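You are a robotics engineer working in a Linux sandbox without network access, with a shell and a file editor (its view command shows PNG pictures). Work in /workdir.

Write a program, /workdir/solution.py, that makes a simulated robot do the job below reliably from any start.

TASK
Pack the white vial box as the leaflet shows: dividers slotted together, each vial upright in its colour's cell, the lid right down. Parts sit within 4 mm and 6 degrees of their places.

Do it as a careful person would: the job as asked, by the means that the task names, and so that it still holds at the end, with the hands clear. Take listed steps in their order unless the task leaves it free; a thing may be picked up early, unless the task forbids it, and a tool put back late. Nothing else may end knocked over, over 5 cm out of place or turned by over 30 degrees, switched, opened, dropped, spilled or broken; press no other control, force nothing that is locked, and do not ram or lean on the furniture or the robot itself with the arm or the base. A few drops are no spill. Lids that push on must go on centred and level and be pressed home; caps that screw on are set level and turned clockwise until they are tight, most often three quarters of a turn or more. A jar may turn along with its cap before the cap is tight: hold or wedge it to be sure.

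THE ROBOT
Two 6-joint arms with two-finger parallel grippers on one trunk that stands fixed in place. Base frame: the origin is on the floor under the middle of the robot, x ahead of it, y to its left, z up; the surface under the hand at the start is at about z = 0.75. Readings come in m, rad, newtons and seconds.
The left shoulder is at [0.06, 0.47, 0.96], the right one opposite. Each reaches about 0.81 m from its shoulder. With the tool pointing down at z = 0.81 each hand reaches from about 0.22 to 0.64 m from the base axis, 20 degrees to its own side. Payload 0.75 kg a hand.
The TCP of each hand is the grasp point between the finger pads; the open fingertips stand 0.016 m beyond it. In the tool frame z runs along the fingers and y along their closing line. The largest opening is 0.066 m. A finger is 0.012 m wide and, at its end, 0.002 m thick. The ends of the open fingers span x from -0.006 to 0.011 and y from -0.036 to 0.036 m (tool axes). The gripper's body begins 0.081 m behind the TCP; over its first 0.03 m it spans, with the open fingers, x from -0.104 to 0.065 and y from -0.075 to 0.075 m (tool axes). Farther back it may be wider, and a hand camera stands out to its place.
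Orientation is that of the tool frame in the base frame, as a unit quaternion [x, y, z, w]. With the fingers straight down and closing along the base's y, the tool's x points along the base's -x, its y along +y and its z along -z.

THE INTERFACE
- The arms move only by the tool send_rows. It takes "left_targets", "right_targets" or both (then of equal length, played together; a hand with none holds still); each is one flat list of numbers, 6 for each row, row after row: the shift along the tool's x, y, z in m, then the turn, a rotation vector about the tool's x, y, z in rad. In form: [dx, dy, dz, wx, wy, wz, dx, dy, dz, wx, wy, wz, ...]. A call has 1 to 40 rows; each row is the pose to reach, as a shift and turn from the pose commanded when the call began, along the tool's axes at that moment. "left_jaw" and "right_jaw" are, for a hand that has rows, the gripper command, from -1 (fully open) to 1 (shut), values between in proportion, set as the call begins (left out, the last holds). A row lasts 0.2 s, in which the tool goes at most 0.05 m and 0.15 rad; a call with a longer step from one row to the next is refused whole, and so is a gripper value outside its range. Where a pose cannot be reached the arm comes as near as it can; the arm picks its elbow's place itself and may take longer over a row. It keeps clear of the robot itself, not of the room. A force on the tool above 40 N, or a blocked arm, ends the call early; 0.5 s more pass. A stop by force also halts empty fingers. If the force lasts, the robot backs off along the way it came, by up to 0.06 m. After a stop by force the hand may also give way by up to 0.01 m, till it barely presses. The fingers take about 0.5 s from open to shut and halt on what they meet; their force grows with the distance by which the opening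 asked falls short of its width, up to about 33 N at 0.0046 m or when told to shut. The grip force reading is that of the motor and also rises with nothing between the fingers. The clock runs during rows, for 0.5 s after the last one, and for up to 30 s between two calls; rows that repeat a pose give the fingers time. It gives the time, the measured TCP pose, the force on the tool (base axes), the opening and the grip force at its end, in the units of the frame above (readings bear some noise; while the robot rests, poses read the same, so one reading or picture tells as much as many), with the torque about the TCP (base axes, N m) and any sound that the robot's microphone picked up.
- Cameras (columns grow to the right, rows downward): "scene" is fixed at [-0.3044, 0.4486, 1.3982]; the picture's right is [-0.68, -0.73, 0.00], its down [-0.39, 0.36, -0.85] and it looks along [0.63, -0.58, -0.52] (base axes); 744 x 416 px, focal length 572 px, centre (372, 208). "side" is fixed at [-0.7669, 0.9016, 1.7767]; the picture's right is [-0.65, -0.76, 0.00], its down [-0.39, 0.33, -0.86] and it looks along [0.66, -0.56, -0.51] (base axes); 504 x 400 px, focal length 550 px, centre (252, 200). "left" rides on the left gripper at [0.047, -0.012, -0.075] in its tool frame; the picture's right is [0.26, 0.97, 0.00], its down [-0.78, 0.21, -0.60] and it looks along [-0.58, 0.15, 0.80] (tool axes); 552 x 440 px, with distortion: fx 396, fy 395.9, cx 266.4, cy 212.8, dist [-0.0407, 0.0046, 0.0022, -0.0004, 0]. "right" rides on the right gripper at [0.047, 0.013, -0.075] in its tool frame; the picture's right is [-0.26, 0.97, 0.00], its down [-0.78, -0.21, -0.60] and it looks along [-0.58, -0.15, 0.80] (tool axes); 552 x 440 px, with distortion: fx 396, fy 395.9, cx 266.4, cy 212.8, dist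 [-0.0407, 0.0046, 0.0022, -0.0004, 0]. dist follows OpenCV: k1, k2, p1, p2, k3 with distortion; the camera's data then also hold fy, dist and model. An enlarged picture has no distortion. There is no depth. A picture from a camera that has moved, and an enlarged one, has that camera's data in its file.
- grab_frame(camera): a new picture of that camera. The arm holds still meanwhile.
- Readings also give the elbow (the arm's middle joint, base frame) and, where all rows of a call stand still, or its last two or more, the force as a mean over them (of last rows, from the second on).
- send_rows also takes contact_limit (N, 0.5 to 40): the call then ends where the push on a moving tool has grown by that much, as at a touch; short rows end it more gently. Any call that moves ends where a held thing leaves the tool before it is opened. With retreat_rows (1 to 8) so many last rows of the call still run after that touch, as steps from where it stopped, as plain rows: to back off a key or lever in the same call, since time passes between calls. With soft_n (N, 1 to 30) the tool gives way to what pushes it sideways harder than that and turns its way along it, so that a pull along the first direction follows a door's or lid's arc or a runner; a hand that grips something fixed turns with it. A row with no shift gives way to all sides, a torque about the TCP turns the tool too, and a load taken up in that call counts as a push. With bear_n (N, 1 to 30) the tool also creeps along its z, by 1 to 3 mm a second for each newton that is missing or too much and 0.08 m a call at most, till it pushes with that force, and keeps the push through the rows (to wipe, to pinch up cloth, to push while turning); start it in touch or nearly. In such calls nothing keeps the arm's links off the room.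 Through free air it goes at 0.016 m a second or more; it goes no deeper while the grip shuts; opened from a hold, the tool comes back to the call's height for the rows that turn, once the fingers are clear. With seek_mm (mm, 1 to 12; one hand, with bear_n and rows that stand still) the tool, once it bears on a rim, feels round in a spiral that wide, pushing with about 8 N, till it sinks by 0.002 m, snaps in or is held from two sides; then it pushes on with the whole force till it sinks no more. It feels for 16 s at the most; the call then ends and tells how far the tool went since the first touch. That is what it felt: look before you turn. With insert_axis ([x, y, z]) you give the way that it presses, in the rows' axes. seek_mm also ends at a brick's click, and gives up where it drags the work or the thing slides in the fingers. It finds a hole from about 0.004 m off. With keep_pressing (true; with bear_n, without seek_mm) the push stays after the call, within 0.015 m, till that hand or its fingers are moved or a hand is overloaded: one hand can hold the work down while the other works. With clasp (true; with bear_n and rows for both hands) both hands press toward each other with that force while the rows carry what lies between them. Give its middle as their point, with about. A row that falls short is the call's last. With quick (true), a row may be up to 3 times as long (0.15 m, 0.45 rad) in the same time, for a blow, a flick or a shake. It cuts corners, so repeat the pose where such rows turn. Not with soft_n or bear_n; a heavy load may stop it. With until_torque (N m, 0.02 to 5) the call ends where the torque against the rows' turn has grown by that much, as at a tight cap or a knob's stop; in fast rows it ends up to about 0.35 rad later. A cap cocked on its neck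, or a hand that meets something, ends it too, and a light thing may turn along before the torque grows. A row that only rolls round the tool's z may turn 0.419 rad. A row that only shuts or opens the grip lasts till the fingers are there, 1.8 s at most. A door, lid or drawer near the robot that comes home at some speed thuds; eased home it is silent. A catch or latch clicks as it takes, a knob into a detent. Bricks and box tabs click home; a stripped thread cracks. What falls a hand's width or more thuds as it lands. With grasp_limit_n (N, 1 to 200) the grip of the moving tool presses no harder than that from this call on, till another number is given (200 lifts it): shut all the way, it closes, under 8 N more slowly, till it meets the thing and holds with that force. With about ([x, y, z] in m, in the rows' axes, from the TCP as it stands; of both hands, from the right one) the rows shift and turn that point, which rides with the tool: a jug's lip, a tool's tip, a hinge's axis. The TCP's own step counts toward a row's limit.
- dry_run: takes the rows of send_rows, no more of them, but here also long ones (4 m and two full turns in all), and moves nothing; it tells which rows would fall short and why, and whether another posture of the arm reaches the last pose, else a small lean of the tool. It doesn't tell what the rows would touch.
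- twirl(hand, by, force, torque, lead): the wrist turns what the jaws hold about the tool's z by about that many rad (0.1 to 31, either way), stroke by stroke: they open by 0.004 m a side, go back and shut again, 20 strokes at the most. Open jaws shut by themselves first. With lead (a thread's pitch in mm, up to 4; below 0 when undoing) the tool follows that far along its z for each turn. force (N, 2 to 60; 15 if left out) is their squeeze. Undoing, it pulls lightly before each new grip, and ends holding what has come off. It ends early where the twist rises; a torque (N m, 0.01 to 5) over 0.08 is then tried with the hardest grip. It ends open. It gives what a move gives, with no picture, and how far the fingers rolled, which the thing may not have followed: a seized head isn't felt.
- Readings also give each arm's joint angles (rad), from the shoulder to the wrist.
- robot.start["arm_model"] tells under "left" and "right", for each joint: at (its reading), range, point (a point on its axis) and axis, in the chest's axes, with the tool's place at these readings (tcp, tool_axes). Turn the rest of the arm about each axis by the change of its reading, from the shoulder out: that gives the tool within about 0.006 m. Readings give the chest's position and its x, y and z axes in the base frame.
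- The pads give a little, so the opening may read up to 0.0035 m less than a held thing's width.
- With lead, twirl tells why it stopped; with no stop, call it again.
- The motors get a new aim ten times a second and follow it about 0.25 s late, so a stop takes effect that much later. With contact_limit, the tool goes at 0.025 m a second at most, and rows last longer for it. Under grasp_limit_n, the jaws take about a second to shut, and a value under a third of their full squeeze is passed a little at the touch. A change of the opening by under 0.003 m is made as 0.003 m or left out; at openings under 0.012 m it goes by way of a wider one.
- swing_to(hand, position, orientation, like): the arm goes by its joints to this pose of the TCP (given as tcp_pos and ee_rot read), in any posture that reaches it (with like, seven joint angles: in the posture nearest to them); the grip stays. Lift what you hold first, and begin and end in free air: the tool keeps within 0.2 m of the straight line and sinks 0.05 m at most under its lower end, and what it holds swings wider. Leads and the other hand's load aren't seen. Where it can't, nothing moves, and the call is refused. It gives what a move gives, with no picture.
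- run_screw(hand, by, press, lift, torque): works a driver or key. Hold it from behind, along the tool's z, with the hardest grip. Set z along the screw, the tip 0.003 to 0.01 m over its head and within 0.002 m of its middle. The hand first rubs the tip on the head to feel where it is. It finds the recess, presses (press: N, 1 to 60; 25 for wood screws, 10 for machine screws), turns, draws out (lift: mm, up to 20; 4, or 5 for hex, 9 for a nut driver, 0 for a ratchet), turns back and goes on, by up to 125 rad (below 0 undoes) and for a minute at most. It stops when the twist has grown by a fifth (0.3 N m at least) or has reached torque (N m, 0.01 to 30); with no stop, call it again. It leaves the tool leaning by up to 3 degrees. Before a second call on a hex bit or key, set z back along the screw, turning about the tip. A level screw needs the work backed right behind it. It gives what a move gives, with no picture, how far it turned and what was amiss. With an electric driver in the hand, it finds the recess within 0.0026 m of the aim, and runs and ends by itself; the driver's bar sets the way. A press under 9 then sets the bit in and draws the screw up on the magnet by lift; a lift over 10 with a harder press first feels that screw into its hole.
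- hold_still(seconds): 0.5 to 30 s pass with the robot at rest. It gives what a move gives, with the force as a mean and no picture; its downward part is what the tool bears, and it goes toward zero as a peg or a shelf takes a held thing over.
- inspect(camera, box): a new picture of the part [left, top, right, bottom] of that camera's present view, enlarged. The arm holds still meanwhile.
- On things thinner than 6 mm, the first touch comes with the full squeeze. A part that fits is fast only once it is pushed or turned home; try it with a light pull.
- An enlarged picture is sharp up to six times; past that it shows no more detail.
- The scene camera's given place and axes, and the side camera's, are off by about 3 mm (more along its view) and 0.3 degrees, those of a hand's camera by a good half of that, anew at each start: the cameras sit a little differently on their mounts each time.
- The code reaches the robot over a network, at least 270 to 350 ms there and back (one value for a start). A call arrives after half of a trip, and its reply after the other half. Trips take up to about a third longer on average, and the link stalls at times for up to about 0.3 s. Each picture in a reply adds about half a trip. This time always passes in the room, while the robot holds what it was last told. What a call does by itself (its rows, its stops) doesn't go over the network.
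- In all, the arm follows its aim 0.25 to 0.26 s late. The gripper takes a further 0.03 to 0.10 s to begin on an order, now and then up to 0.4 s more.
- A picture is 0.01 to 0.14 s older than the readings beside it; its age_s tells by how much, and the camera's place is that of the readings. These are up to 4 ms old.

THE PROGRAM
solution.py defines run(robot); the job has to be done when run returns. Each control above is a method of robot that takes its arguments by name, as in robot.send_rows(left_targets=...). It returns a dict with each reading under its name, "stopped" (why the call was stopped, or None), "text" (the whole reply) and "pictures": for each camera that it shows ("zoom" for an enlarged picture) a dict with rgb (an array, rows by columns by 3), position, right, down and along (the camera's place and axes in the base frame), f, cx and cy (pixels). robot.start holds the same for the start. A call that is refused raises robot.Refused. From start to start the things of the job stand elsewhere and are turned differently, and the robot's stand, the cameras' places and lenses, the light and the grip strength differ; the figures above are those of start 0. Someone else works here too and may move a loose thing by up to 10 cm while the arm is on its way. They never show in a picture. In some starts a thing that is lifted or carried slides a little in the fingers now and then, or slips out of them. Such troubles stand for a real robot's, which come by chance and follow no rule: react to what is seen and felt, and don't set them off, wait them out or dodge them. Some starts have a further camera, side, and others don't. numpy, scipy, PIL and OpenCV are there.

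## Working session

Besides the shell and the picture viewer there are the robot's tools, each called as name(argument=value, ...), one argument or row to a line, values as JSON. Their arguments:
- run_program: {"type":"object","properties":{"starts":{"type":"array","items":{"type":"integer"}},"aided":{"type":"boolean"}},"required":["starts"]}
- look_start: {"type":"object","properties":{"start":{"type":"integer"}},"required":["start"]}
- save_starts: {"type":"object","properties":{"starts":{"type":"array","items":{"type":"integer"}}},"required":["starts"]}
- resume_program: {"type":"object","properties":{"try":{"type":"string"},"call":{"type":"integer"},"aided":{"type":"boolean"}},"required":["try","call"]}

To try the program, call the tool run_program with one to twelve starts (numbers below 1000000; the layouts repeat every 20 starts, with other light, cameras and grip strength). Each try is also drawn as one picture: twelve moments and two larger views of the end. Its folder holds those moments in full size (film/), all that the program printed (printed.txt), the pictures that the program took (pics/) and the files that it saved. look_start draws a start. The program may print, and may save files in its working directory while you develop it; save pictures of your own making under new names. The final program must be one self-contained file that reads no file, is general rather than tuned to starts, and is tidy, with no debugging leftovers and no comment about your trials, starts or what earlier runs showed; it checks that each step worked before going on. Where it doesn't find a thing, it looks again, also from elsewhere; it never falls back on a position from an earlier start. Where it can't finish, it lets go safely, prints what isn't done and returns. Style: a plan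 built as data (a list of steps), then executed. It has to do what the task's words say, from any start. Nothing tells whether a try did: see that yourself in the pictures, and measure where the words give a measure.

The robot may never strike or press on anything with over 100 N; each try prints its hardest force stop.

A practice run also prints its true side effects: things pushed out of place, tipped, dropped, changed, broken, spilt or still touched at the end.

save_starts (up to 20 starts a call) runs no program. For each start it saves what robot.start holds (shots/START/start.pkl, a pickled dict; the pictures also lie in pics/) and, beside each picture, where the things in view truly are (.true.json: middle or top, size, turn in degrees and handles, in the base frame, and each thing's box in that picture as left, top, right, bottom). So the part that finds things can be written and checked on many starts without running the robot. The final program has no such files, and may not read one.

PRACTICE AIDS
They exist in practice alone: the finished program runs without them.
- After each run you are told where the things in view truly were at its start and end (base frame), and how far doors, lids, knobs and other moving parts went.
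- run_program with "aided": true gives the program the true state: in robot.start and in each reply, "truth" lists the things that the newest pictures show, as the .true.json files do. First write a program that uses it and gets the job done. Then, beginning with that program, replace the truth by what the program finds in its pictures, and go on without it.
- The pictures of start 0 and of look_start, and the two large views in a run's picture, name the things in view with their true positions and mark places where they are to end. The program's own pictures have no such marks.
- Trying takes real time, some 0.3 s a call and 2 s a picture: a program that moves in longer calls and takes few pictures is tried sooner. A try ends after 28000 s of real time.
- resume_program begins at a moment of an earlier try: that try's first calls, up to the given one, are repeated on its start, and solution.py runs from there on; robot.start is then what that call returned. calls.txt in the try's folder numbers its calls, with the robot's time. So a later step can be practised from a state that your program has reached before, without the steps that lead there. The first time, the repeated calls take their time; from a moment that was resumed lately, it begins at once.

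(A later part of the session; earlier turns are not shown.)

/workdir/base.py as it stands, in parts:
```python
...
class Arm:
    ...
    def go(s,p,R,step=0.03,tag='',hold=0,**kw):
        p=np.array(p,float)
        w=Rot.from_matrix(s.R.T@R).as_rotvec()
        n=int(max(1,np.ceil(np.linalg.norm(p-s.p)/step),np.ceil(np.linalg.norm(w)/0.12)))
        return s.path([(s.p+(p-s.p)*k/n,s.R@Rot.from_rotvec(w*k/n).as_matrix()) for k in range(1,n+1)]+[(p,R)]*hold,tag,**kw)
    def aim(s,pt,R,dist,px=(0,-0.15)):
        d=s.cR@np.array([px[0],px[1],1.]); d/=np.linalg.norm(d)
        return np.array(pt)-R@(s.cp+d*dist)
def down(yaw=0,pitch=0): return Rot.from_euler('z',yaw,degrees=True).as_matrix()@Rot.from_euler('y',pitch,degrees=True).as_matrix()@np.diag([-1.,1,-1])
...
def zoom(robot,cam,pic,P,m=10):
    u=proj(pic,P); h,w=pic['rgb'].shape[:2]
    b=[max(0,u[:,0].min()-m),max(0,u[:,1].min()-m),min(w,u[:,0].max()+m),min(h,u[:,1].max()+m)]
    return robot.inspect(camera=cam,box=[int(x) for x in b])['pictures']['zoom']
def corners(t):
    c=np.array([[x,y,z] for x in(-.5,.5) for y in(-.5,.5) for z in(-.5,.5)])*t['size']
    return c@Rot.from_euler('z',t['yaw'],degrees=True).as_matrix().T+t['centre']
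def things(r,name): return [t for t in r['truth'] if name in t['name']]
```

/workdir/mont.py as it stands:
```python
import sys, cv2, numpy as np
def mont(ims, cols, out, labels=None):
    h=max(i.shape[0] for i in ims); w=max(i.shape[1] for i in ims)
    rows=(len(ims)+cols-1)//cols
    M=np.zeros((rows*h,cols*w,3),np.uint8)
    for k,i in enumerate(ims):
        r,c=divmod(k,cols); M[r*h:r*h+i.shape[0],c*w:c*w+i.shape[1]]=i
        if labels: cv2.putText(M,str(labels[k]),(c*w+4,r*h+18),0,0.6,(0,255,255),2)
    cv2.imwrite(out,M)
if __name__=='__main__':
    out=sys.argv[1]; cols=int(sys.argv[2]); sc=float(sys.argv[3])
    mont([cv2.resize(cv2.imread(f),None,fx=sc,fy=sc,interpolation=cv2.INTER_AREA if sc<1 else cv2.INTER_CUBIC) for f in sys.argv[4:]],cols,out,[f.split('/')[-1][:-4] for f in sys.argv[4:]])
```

View /workdir/v/a.png

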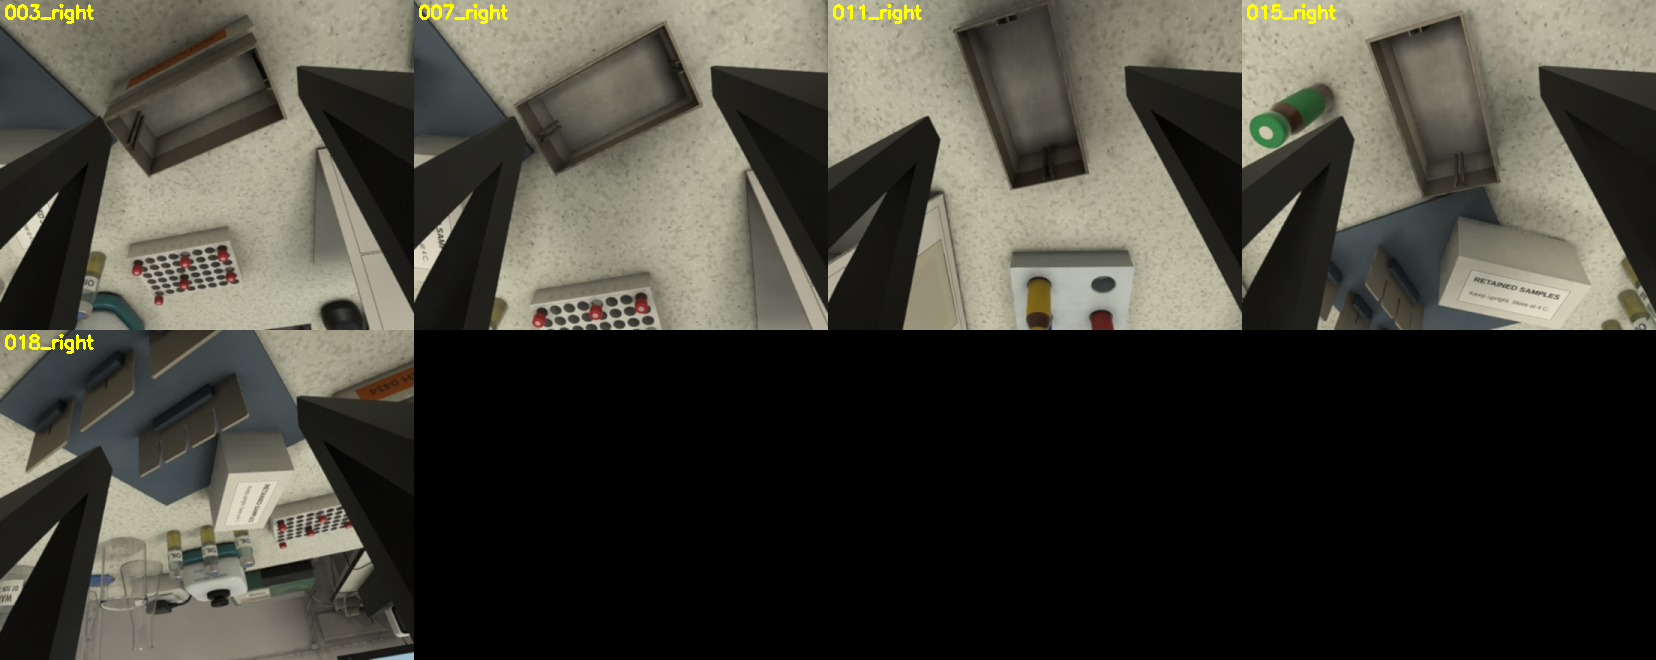

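View /workdir/v/b.png

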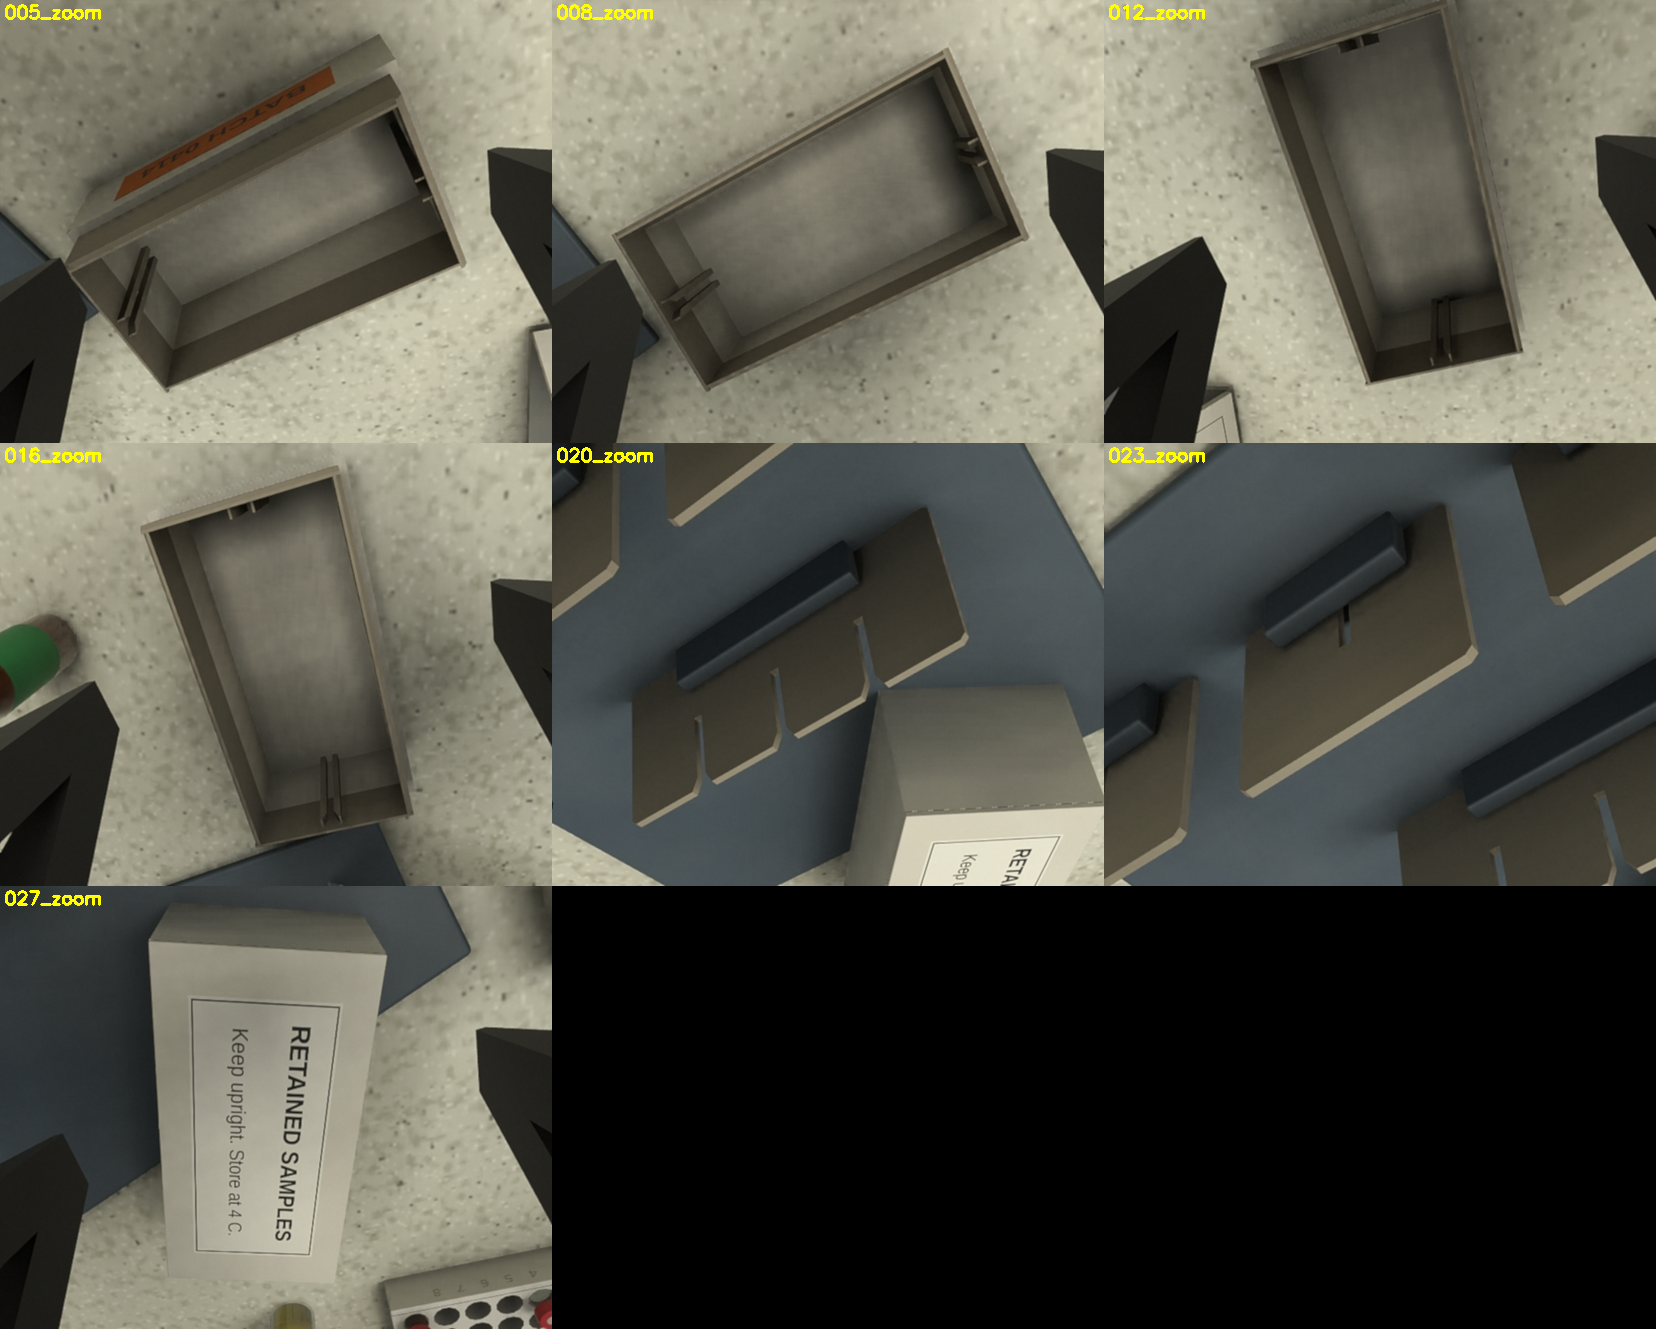

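```bash
cd /workdir
python3 - <<'E'
import cv2,json,numpy as np
from scipy.spatial.transform import Rotation as Rot
d='runs/005_start1/pics/'
pts={'005':[(68,270),(400,98),(466,266),(166,391)],'008':[(61,235),(397,48),(477,239),(155,391)],'012':[(147,63),(341,-1),(419,352),(263,385)],'016':[(141,84),(339,22),(413,373),(258,405)]}
for k,u in pts.items():
    c=json.load(open(d+k+'_zoom.json'))
    K=np.array([[c['f'],0,c['cx']-.5],[0,c['f'],c['cy']-.5],[0,0,1]])
    Rc=np.array([c['right'],c['down'],c['along']]).T
    best=None
    for s in range(4):
      for sg in (1,-1):
        P=np.roll(np.array([[-.055,-.028,.056],[.055,-.028,.056],[.055,.028,.056],[-.055,.028,.056]])[::sg],s,0)
        ok,rv,tv=cv2.solvePnP(P.copy(),np.array(u,float),K,None,flags=cv2.SOLVEPNP_SQPNP)
        rv,tv=cv2.solvePnPRefineLM(P.copy(),np.array(u,float),K,None,rv,tv)
        e=np.abs(cv2.projectPoints(P.copy(),rv,tv,K,None)[0][:,0]-u).max()
        R=Rc@cv2.Rodrigues(rv)[0]
        if R[2,2]>0 and R[1,0]<0 and (best is None or e<best[0]): best=(e,Rc@tv[:,0]+c['position'],Rot.from_matrix(R).as_euler('ZYX',degrees=True))
    print(k,best)
E
cat base.py > solution.py; cat >> solution.py <<'E'
def run(robot):
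    l=Arm(robot,'left'); a=Arm(robot,'right')
    l.go([0.3,0.4,1.15],down()); a.go([0.3,-0.6,1.15],down())
    r=robot.grab_frame(camera='scene'); pic=r['pictures']['scene']
    for t in things(r,'vial box')[:1]+things(r,'long')+things(r,'short')[1:2]+things(r,'lid')+things(r,'green')[:1]:
        zoom(robot,'scene',pic,corners(t),2)
E
```

```text
005 (np.float64(1.0835008221989426), array([ 0.41904144, -0.13258452,  0.74698144]), array([-7.71984519e+01,  9.71221472e-03, -3.61518641e-01]))
008 (np.float64(0.5699605806469208), array([ 0.4170036 , -0.13038472,  0.75083878]), array([-77.16053812,   0.87452581,  -1.28976433]))
012 (np.float64(0.5836896525349289), array([ 0.41606082, -0.1329888 ,  0.74870407]), array([-77.39479041,   0.19231897,  -1.48664533]))
016 (np.float64(1.180219694038783), array([ 0.4177421 , -0.13197398,  0.75032648]), array([-77.24533033,  -0.14609309,  -0.98191378]))
```

run_program(
  starts=[16,13],
  aided=true,
)

```text
start 16: the program ran to its end; ended at 10 s after 8 calls; force stops 0; side effects: none; picture: runs/006_start16/film.png
truly, at the start (base frame, m): white vial box middle [0.369, -0.025, 0.778], turned -75.0 degrees; long card divider middle [0.308, -0.22, 0.78], turned -97.0 degrees; short card divider middle [0.249, -0.167, 0.78], turned -97.0 degrees; short card divider middle [0.241, -0.233, 0.78], turned -97.0 degrees; short card divider middle [0.233, -0.298, 0.78], turned -97.0 degrees; white box lid middle [0.434, -0.291, 0.779], turned 98.0 degrees; red sealed vial middle [0.372, 0.265, 0.793], turned -90.0 degrees; red sealed vial middle [0.308, 0.215, 0.793], turned -90.0 degrees; yellow sealed vial middle [0.308, 0.315, 0.793], turned -90.0 degrees; yellow sealed vial middle [0.372, 0.165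, 0.793], turned -90.0 degrees; green sealed vial middle [0.229, 0.015, 0.789], turned 134.0 degrees; green sealed vial middle [0.348, 0.381, 0.789], turned 130.0 degrees; blue sealed vial middle [0.372, 0.215, 0.793], turned -90.0 degrees; blue sealed vial middle [0.308, 0.265, 0.793], turned -90.0 degrees; vial box leaflet middle [0.573, 0.285, 0.883], turned -81.0 degrees; divider holder middle [0.316, -0.241, 0.759], turned -97.0 degrees
truly, at the end (base frame, m): white vial box middle [0.369, -0.025, 0.778], turned -75.0 degrees; long card divider middle [0.308, -0.22, 0.78], turned -97.0 degrees; short card divider middle [0.249, -0.167, 0.78], turned -97.0 degrees; short card divider middle [0.241, -0.233, 0.78], turned -97.0 degrees; short card divider middle [0.233, -0.298, 0.78], turned -97.0 degrees; white box lid middle [0.434, -0.291, 0.779], turned 98.0 degrees; red sealed vial middle [0.372, 0.265, 0.793], turned -90.0 degrees; red sealed vial middle [0.308, 0.215, 0.793], turned -90.0 degrees; yellow sealed vial middle [0.308, 0.315, 0.793], turned -90.0 degrees; yellow sealed vial middle [0.372, 0.165, 0.793], turned -90.0 degrees; green sealed vial middle [0.229, 0.015, 0.789], turned 134.0 degrees; green sealed vial middle [0.348, 0.381, 0.789], turned 130.0 degrees; blue sealed vial middle [0.372, 0.215, 0.793], turned -90.0 degrees; blue sealed vial middle [0.308, 0.265, 0.793], turned -90.0 degrees; cap middle [0.58, -0.61, 0.879], turned -90.0 degrees; vial stand middle [0.34, 0.24, 0.761], turned -90.0 degrees

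start 13: the program ran to its end; ended at 9 s after 8 calls; force stops 0; side effects: none; picture: runs/006_start13/film.png
truly, at the start (base frame, m): white vial box middle [0.416, -0.093, 0.778], turned -84.0 degrees; long card divider middle [0.365, -0.322, 0.78], turned -84.0 degrees; short card divider middle [0.296, -0.283, 0.78], turned -84.0 degrees; short card divider middle [0.303, -0.348, 0.78], turned -84.0 degrees; short card divider middle [0.31, -0.414, 0.78], turned -84.0 degrees; white box lid middle [0.506, -0.373, 0.779], turned 118.0 degrees; red sealed vial middle [0.422, 0.165, 0.793], turned -90.0 degrees; red sealed vial middle [0.358, 0.115, 0.793], turned -90.0 degrees; yellow sealed vial middle [0.358, 0.215, 0.793], turned -90.0 degrees; yellow sealed vial middle [0.422, 0.065, 0.793], turned -90.0 degrees; green sealed vial middle [0.317, -0.092, 0.789], turned 111.0 degrees; green sealed vial middle [0.422, 0.215, 0.793], turned -90.0 degrees; blue sealed vial middle [0.422, 0.115, 0.793], turned -90.0 degrees; blue sealed vial middle [0.358, 0.165, 0.793], turned -90.0 degrees; vial stand middle [0.39, 0.14, 0.761], turned -90.0 degrees; vial box leaflet middle [0.613, 0.178, 0.883], turned -91.0 degrees
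truly, at the end (base frame, m): white vial box middle [0.416, -0.093, 0.778], turned -84.0 degrees; long card divider middle [0.365, -0.322, 0.78], turned -84.0 degrees; short card divider middle [0.296, -0.283, 0.78], turned -84.0 degrees; short card divider middle [0.303, -0.348, 0.78], turned -84.0 degrees; short card divider middle [0.31, -0.414, 0.78], turned -84.0 degrees; white box lid middle [0.506, -0.373, 0.779], turned 118.0 degrees; red sealed vial middle [0.422, 0.165, 0.793], turned -90.0 degrees; red sealed vial middle [0.358, 0.115, 0.793], turned -90.0 degrees; yellow sealed vial middle [0.358, 0.215, 0.793], turned -90.0 degrees; yellow sealed vial middle [0.422, 0.065, 0.793], turned -90.0 degrees; green sealed vial middle [0.317, -0.092, 0.789], turned 111.0 degrees; green sealed vial middle [0.422, 0.215, 0.793], turned -90.0 degrees; blue sealed vial middle [0.422, 0.115, 0.793], turned -90.0 degrees; blue sealed vial middle [0.358, 0.165, 0.793], turned -90.0 degrees; cap middle [0.63, -0.71, 0.879], turned -90.0 degrees
```

```bash
cd /workdir; python3 mont.py v/a.png 2 1 runs/006_start16/pics/*zoom.png runs/006_start13/pics/*zoom.png
```

```text
(no output)
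```

View /workdir/v/a.png

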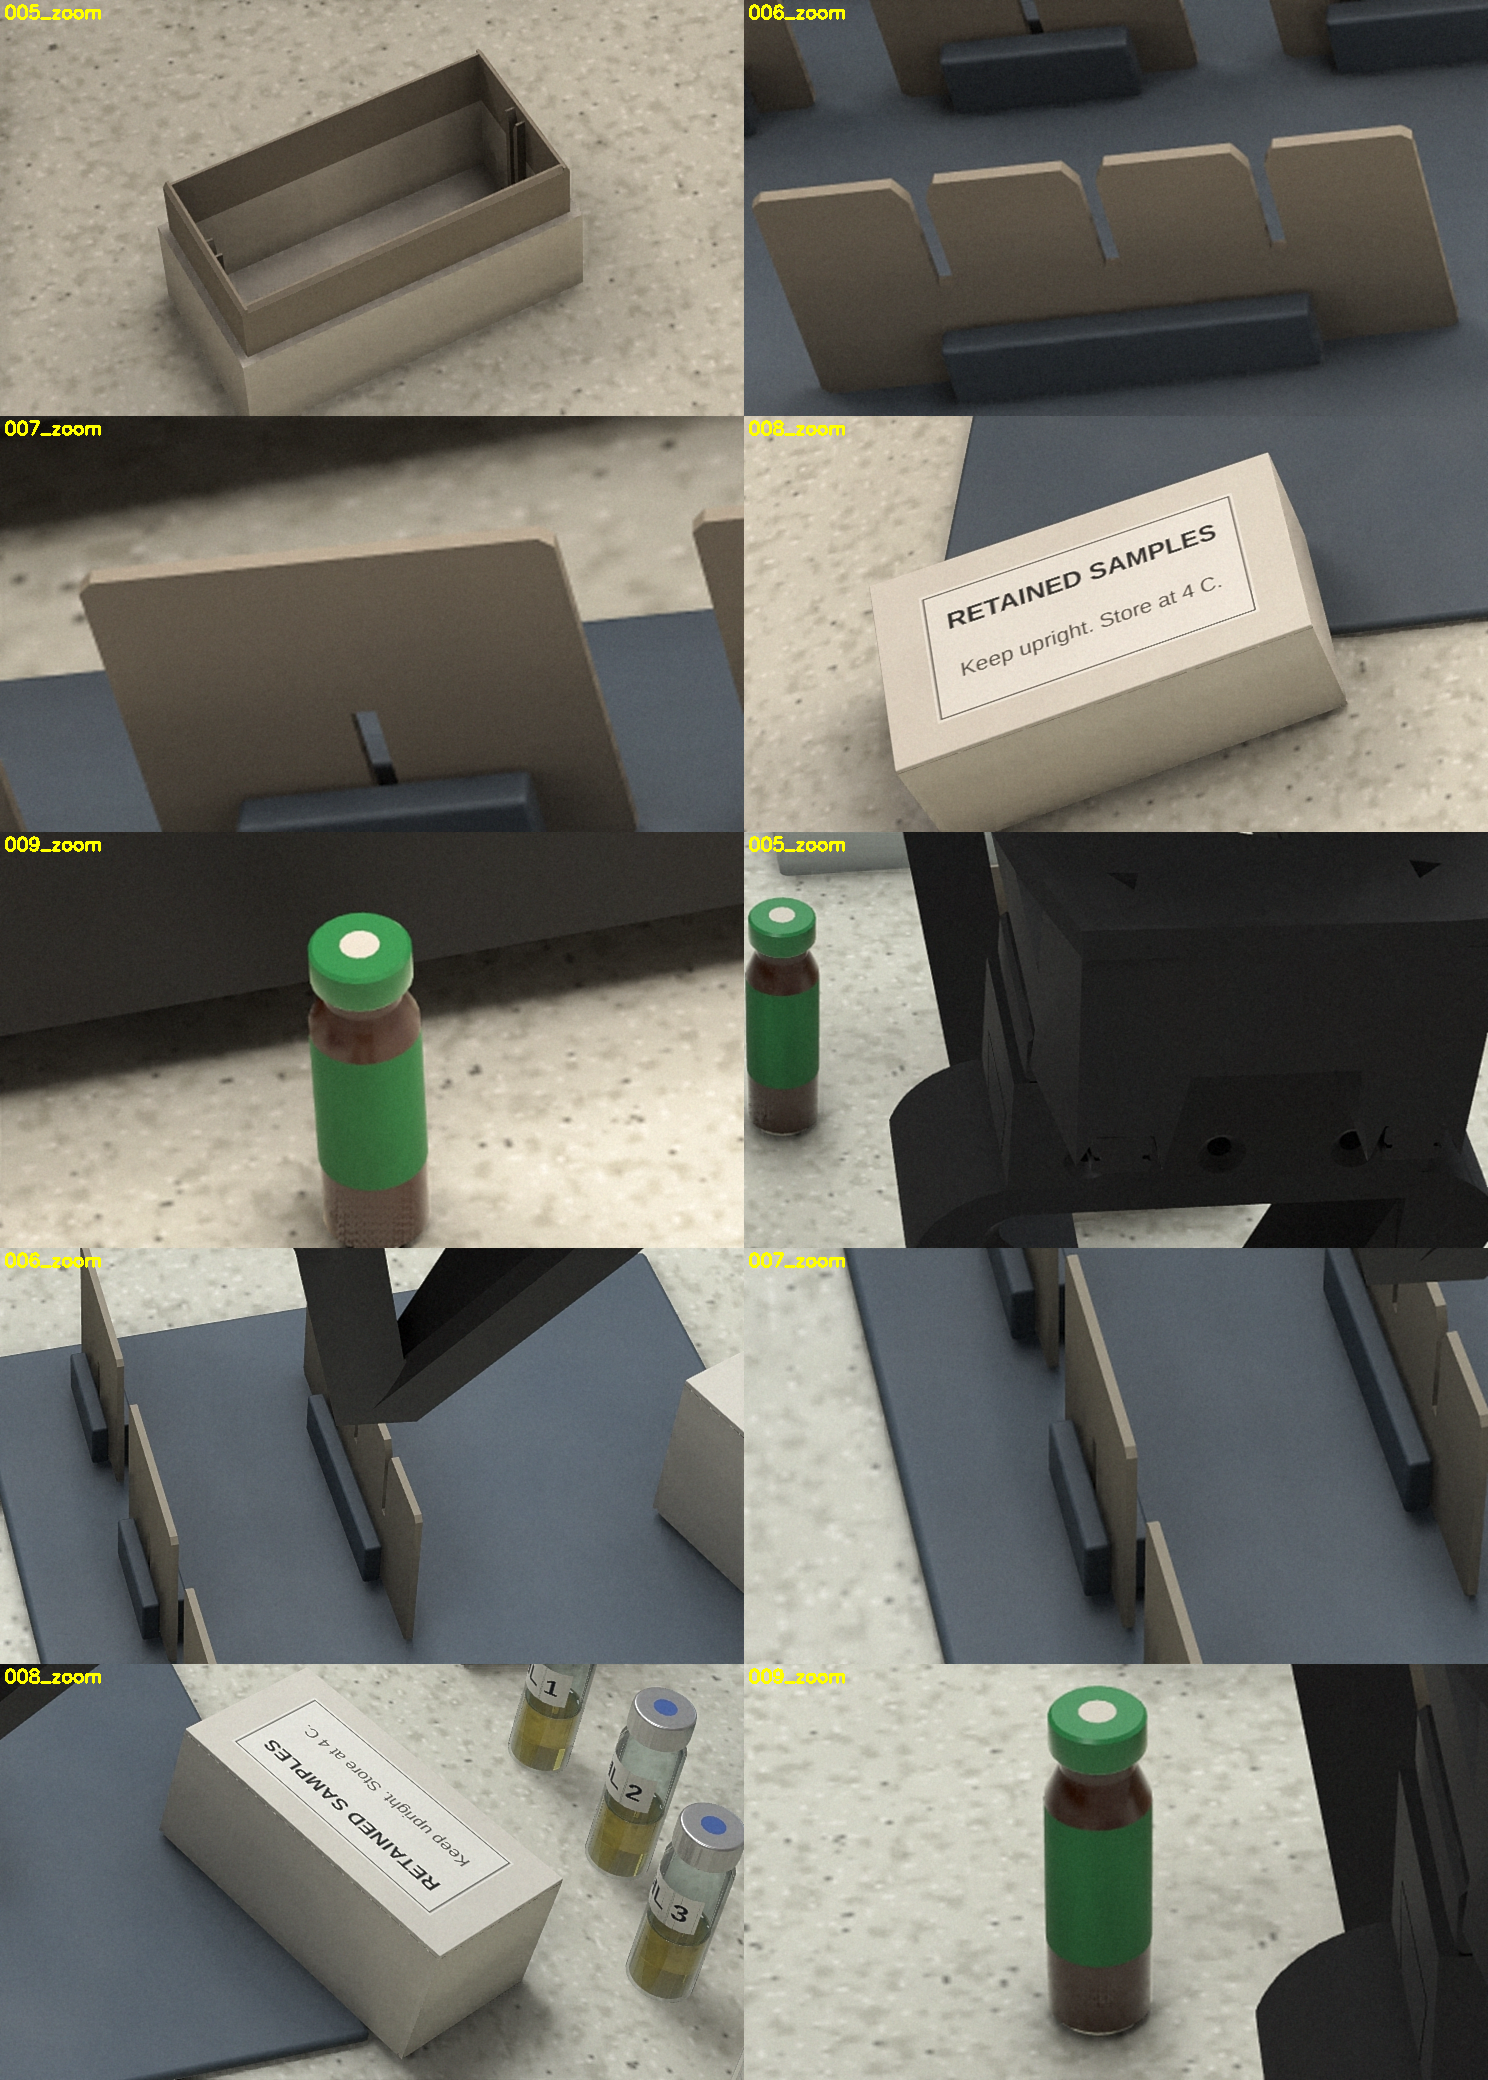

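```bash
cd /workdir
cat base.py > solution.py; cat >> solution.py <<'E'
def run(robot):
    a=Arm(robot,'right'); l=Arm(robot,'left')
    l.go([0.3,0.3,1.05],down())
    box=things(robot.start,'vial box')[0]
    Rb=Rot.from_euler('z',box['yaw'],degrees=True).as_matrix(); pb=np.array([0.4175,-0.132,0.749])
    def look(yaw,pitch,dist,px,pts):
        R=down(yaw,pitch); p=a.aim(box['centre'],R,dist,px); print(p)
        a.go(p,R,hold=8)
        pic=robot.inspect(camera='right',box=[0,0,552,440])['pictures']['zoom']
        zoom(robot,'right',pic,corners(box),10)
        for q in pts:
            zoom(robot,'right',pic,pb+Rb@np.array(q),50)
    look(10,-5,0.19,(0,-0.22),[(.053,0,.05),(-.053,0,.05),(.055,-.028,.05),(-.055,.028,.05)])
    look(55,-15,0.2,(0,-0.22),[(-.053,0,.045),(.055,-.028,.05),(-.055,-.028,.04)])
    look(100,-20,0.2,(0,-0.22),[(-.053,0,.045),(.055,-.028,.05)])
    a.go([0.27,-0.05,0.88],down(0),hold=5)
    for j in (-1,-0.5,0,0.5,1):
        a.go(a.p,a.R,hold=6,right_jaw=j)
        r=robot.inspect(camera='right',box=[0,0,552,440]); print(j,a.r['right_finger_gap'],a.r['right_grasp_force'])
E
```

```text
(no output)
```

run_program(
  starts=[1],
  aided=true,
)

```text
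start 1: the program ran to its end; ended at 39 s after 30 calls; force stops 0; side effects: none; picture: runs/007_start1/film.png
truly, at the start (base frame, m): white vial box middle [0.419, -0.129, 0.778], turned -78.0 degrees; long card divider middle [0.365, -0.325, 0.78], turned -69.0 degrees; short card divider middle [0.288, -0.305, 0.78], turned -69.0 degrees; short card divider middle [0.312, -0.367, 0.78], turned -69.0 degrees; short card divider middle [0.335, -0.429, 0.78], turned -69.0 degrees; white box lid middle [0.473, -0.29, 0.78], turned -18.0 degrees; red sealed vial middle [0.422, 0.165, 0.793], turned -90.0 degrees; red sealed vial middle [0.358, 0.115, 0.793], turned -90.0 degrees; yellow sealed vial middle [0.358, 0.215, 0.793], turned -90.0 degrees; yellow sealed vial middle [0.422, 0.065, 0.793], turned -90.0 degrees; green sealed vial middle [0.322, -0.125, 0.789], turned -166.0 degrees; green sealed vial middle [0.422, 0.215, 0.793], turned -90.0 degrees; blue sealed vial middle [0.422, 0.115, 0.793], turned -90.0 degrees; blue sealed vial middle [0.358, 0.165, 0.793], turned -90.0 degrees; vial stand middle [0.39, 0.14, 0.761], turned -90.0 degrees; divider holder middle [0.382, -0.34, 0.759], turned -69.0 degrees
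truly, at the end (base frame, m): white vial box middle [0.419, -0.129, 0.778], turned -78.0 degrees; long card divider middle [0.365, -0.325, 0.78], turned -69.0 degrees; short card divider middle [0.288, -0.305, 0.78], turned -69.0 degrees; short card divider middle [0.312, -0.367, 0.78], turned -69.0 degrees; short card divider middle [0.335, -0.429, 0.78], turned -69.0 degrees; white box lid middle [0.473, -0.29, 0.78], turned -18.0 degrees; red sealed vial middle [0.422, 0.165, 0.793], turned -90.0 degrees; red sealed vial middle [0.358, 0.115, 0.793], turned -90.0 degrees; yellow sealed vial middle [0.358, 0.215, 0.793], turned -90.0 degrees; yellow sealed vial middle [0.422, 0.065, 0.793], turned -90.0 degrees; green sealed vial middle [0.322, -0.125, 0.789], turned -166.0 degrees; green sealed vial middle [0.422, 0.215, 0.793], turned -90.0 degrees; blue sealed vial middle [0.422, 0.115, 0.793], turned -90.0 degrees; blue sealed vial middle [0.358, 0.165, 0.793], turned -90.0 degrees; vial stand middle [0.39, 0.14, 0.761], turned -90.0 degrees; divider holder middle [0.382, -0.34, 0.759], turned -69.0 degrees
[ 0.38280312 -0.12818767  0.87312543]
[ 0.37924248 -0.17157618  0.87329224]
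[ 0.42239717 -0.19518165  0.86790245]
-1 0.066 0.0
-0.5 0.05 0.1
0 0.033 0.0
0.5 0.016 0.1
1 0.0 23.0
```

```bash
cd /workdir; ls runs/007_start1/pics/*zoom.png | xargs -n1 basename | tr '\n' ' '; f=($(ls runs/007_start1/pics/*zoom.png)); python3 mont.py v/a.png 3 1 ${f[2]} ${f[3]} ${f[4]} ${f[8]} ${f[9]} ${f[10]} ${f[13]} ${f[17]} ${f[19]}
```

```text
004_zoom.png 005_zoom.png 006_zoom.png 007_zoom.png 008_zoom.png 009_zoom.png 012_zoom.png 013_zoom.png 014_zoom.png 015_zoom.png 016_zoom.png 019_zoom.png 020_zoom.png 021_zoom.png 022_zoom.png 026_zoom.png 029_zoom.png 031_zoom.png 034_zoom.png 036_zoom.png 
```

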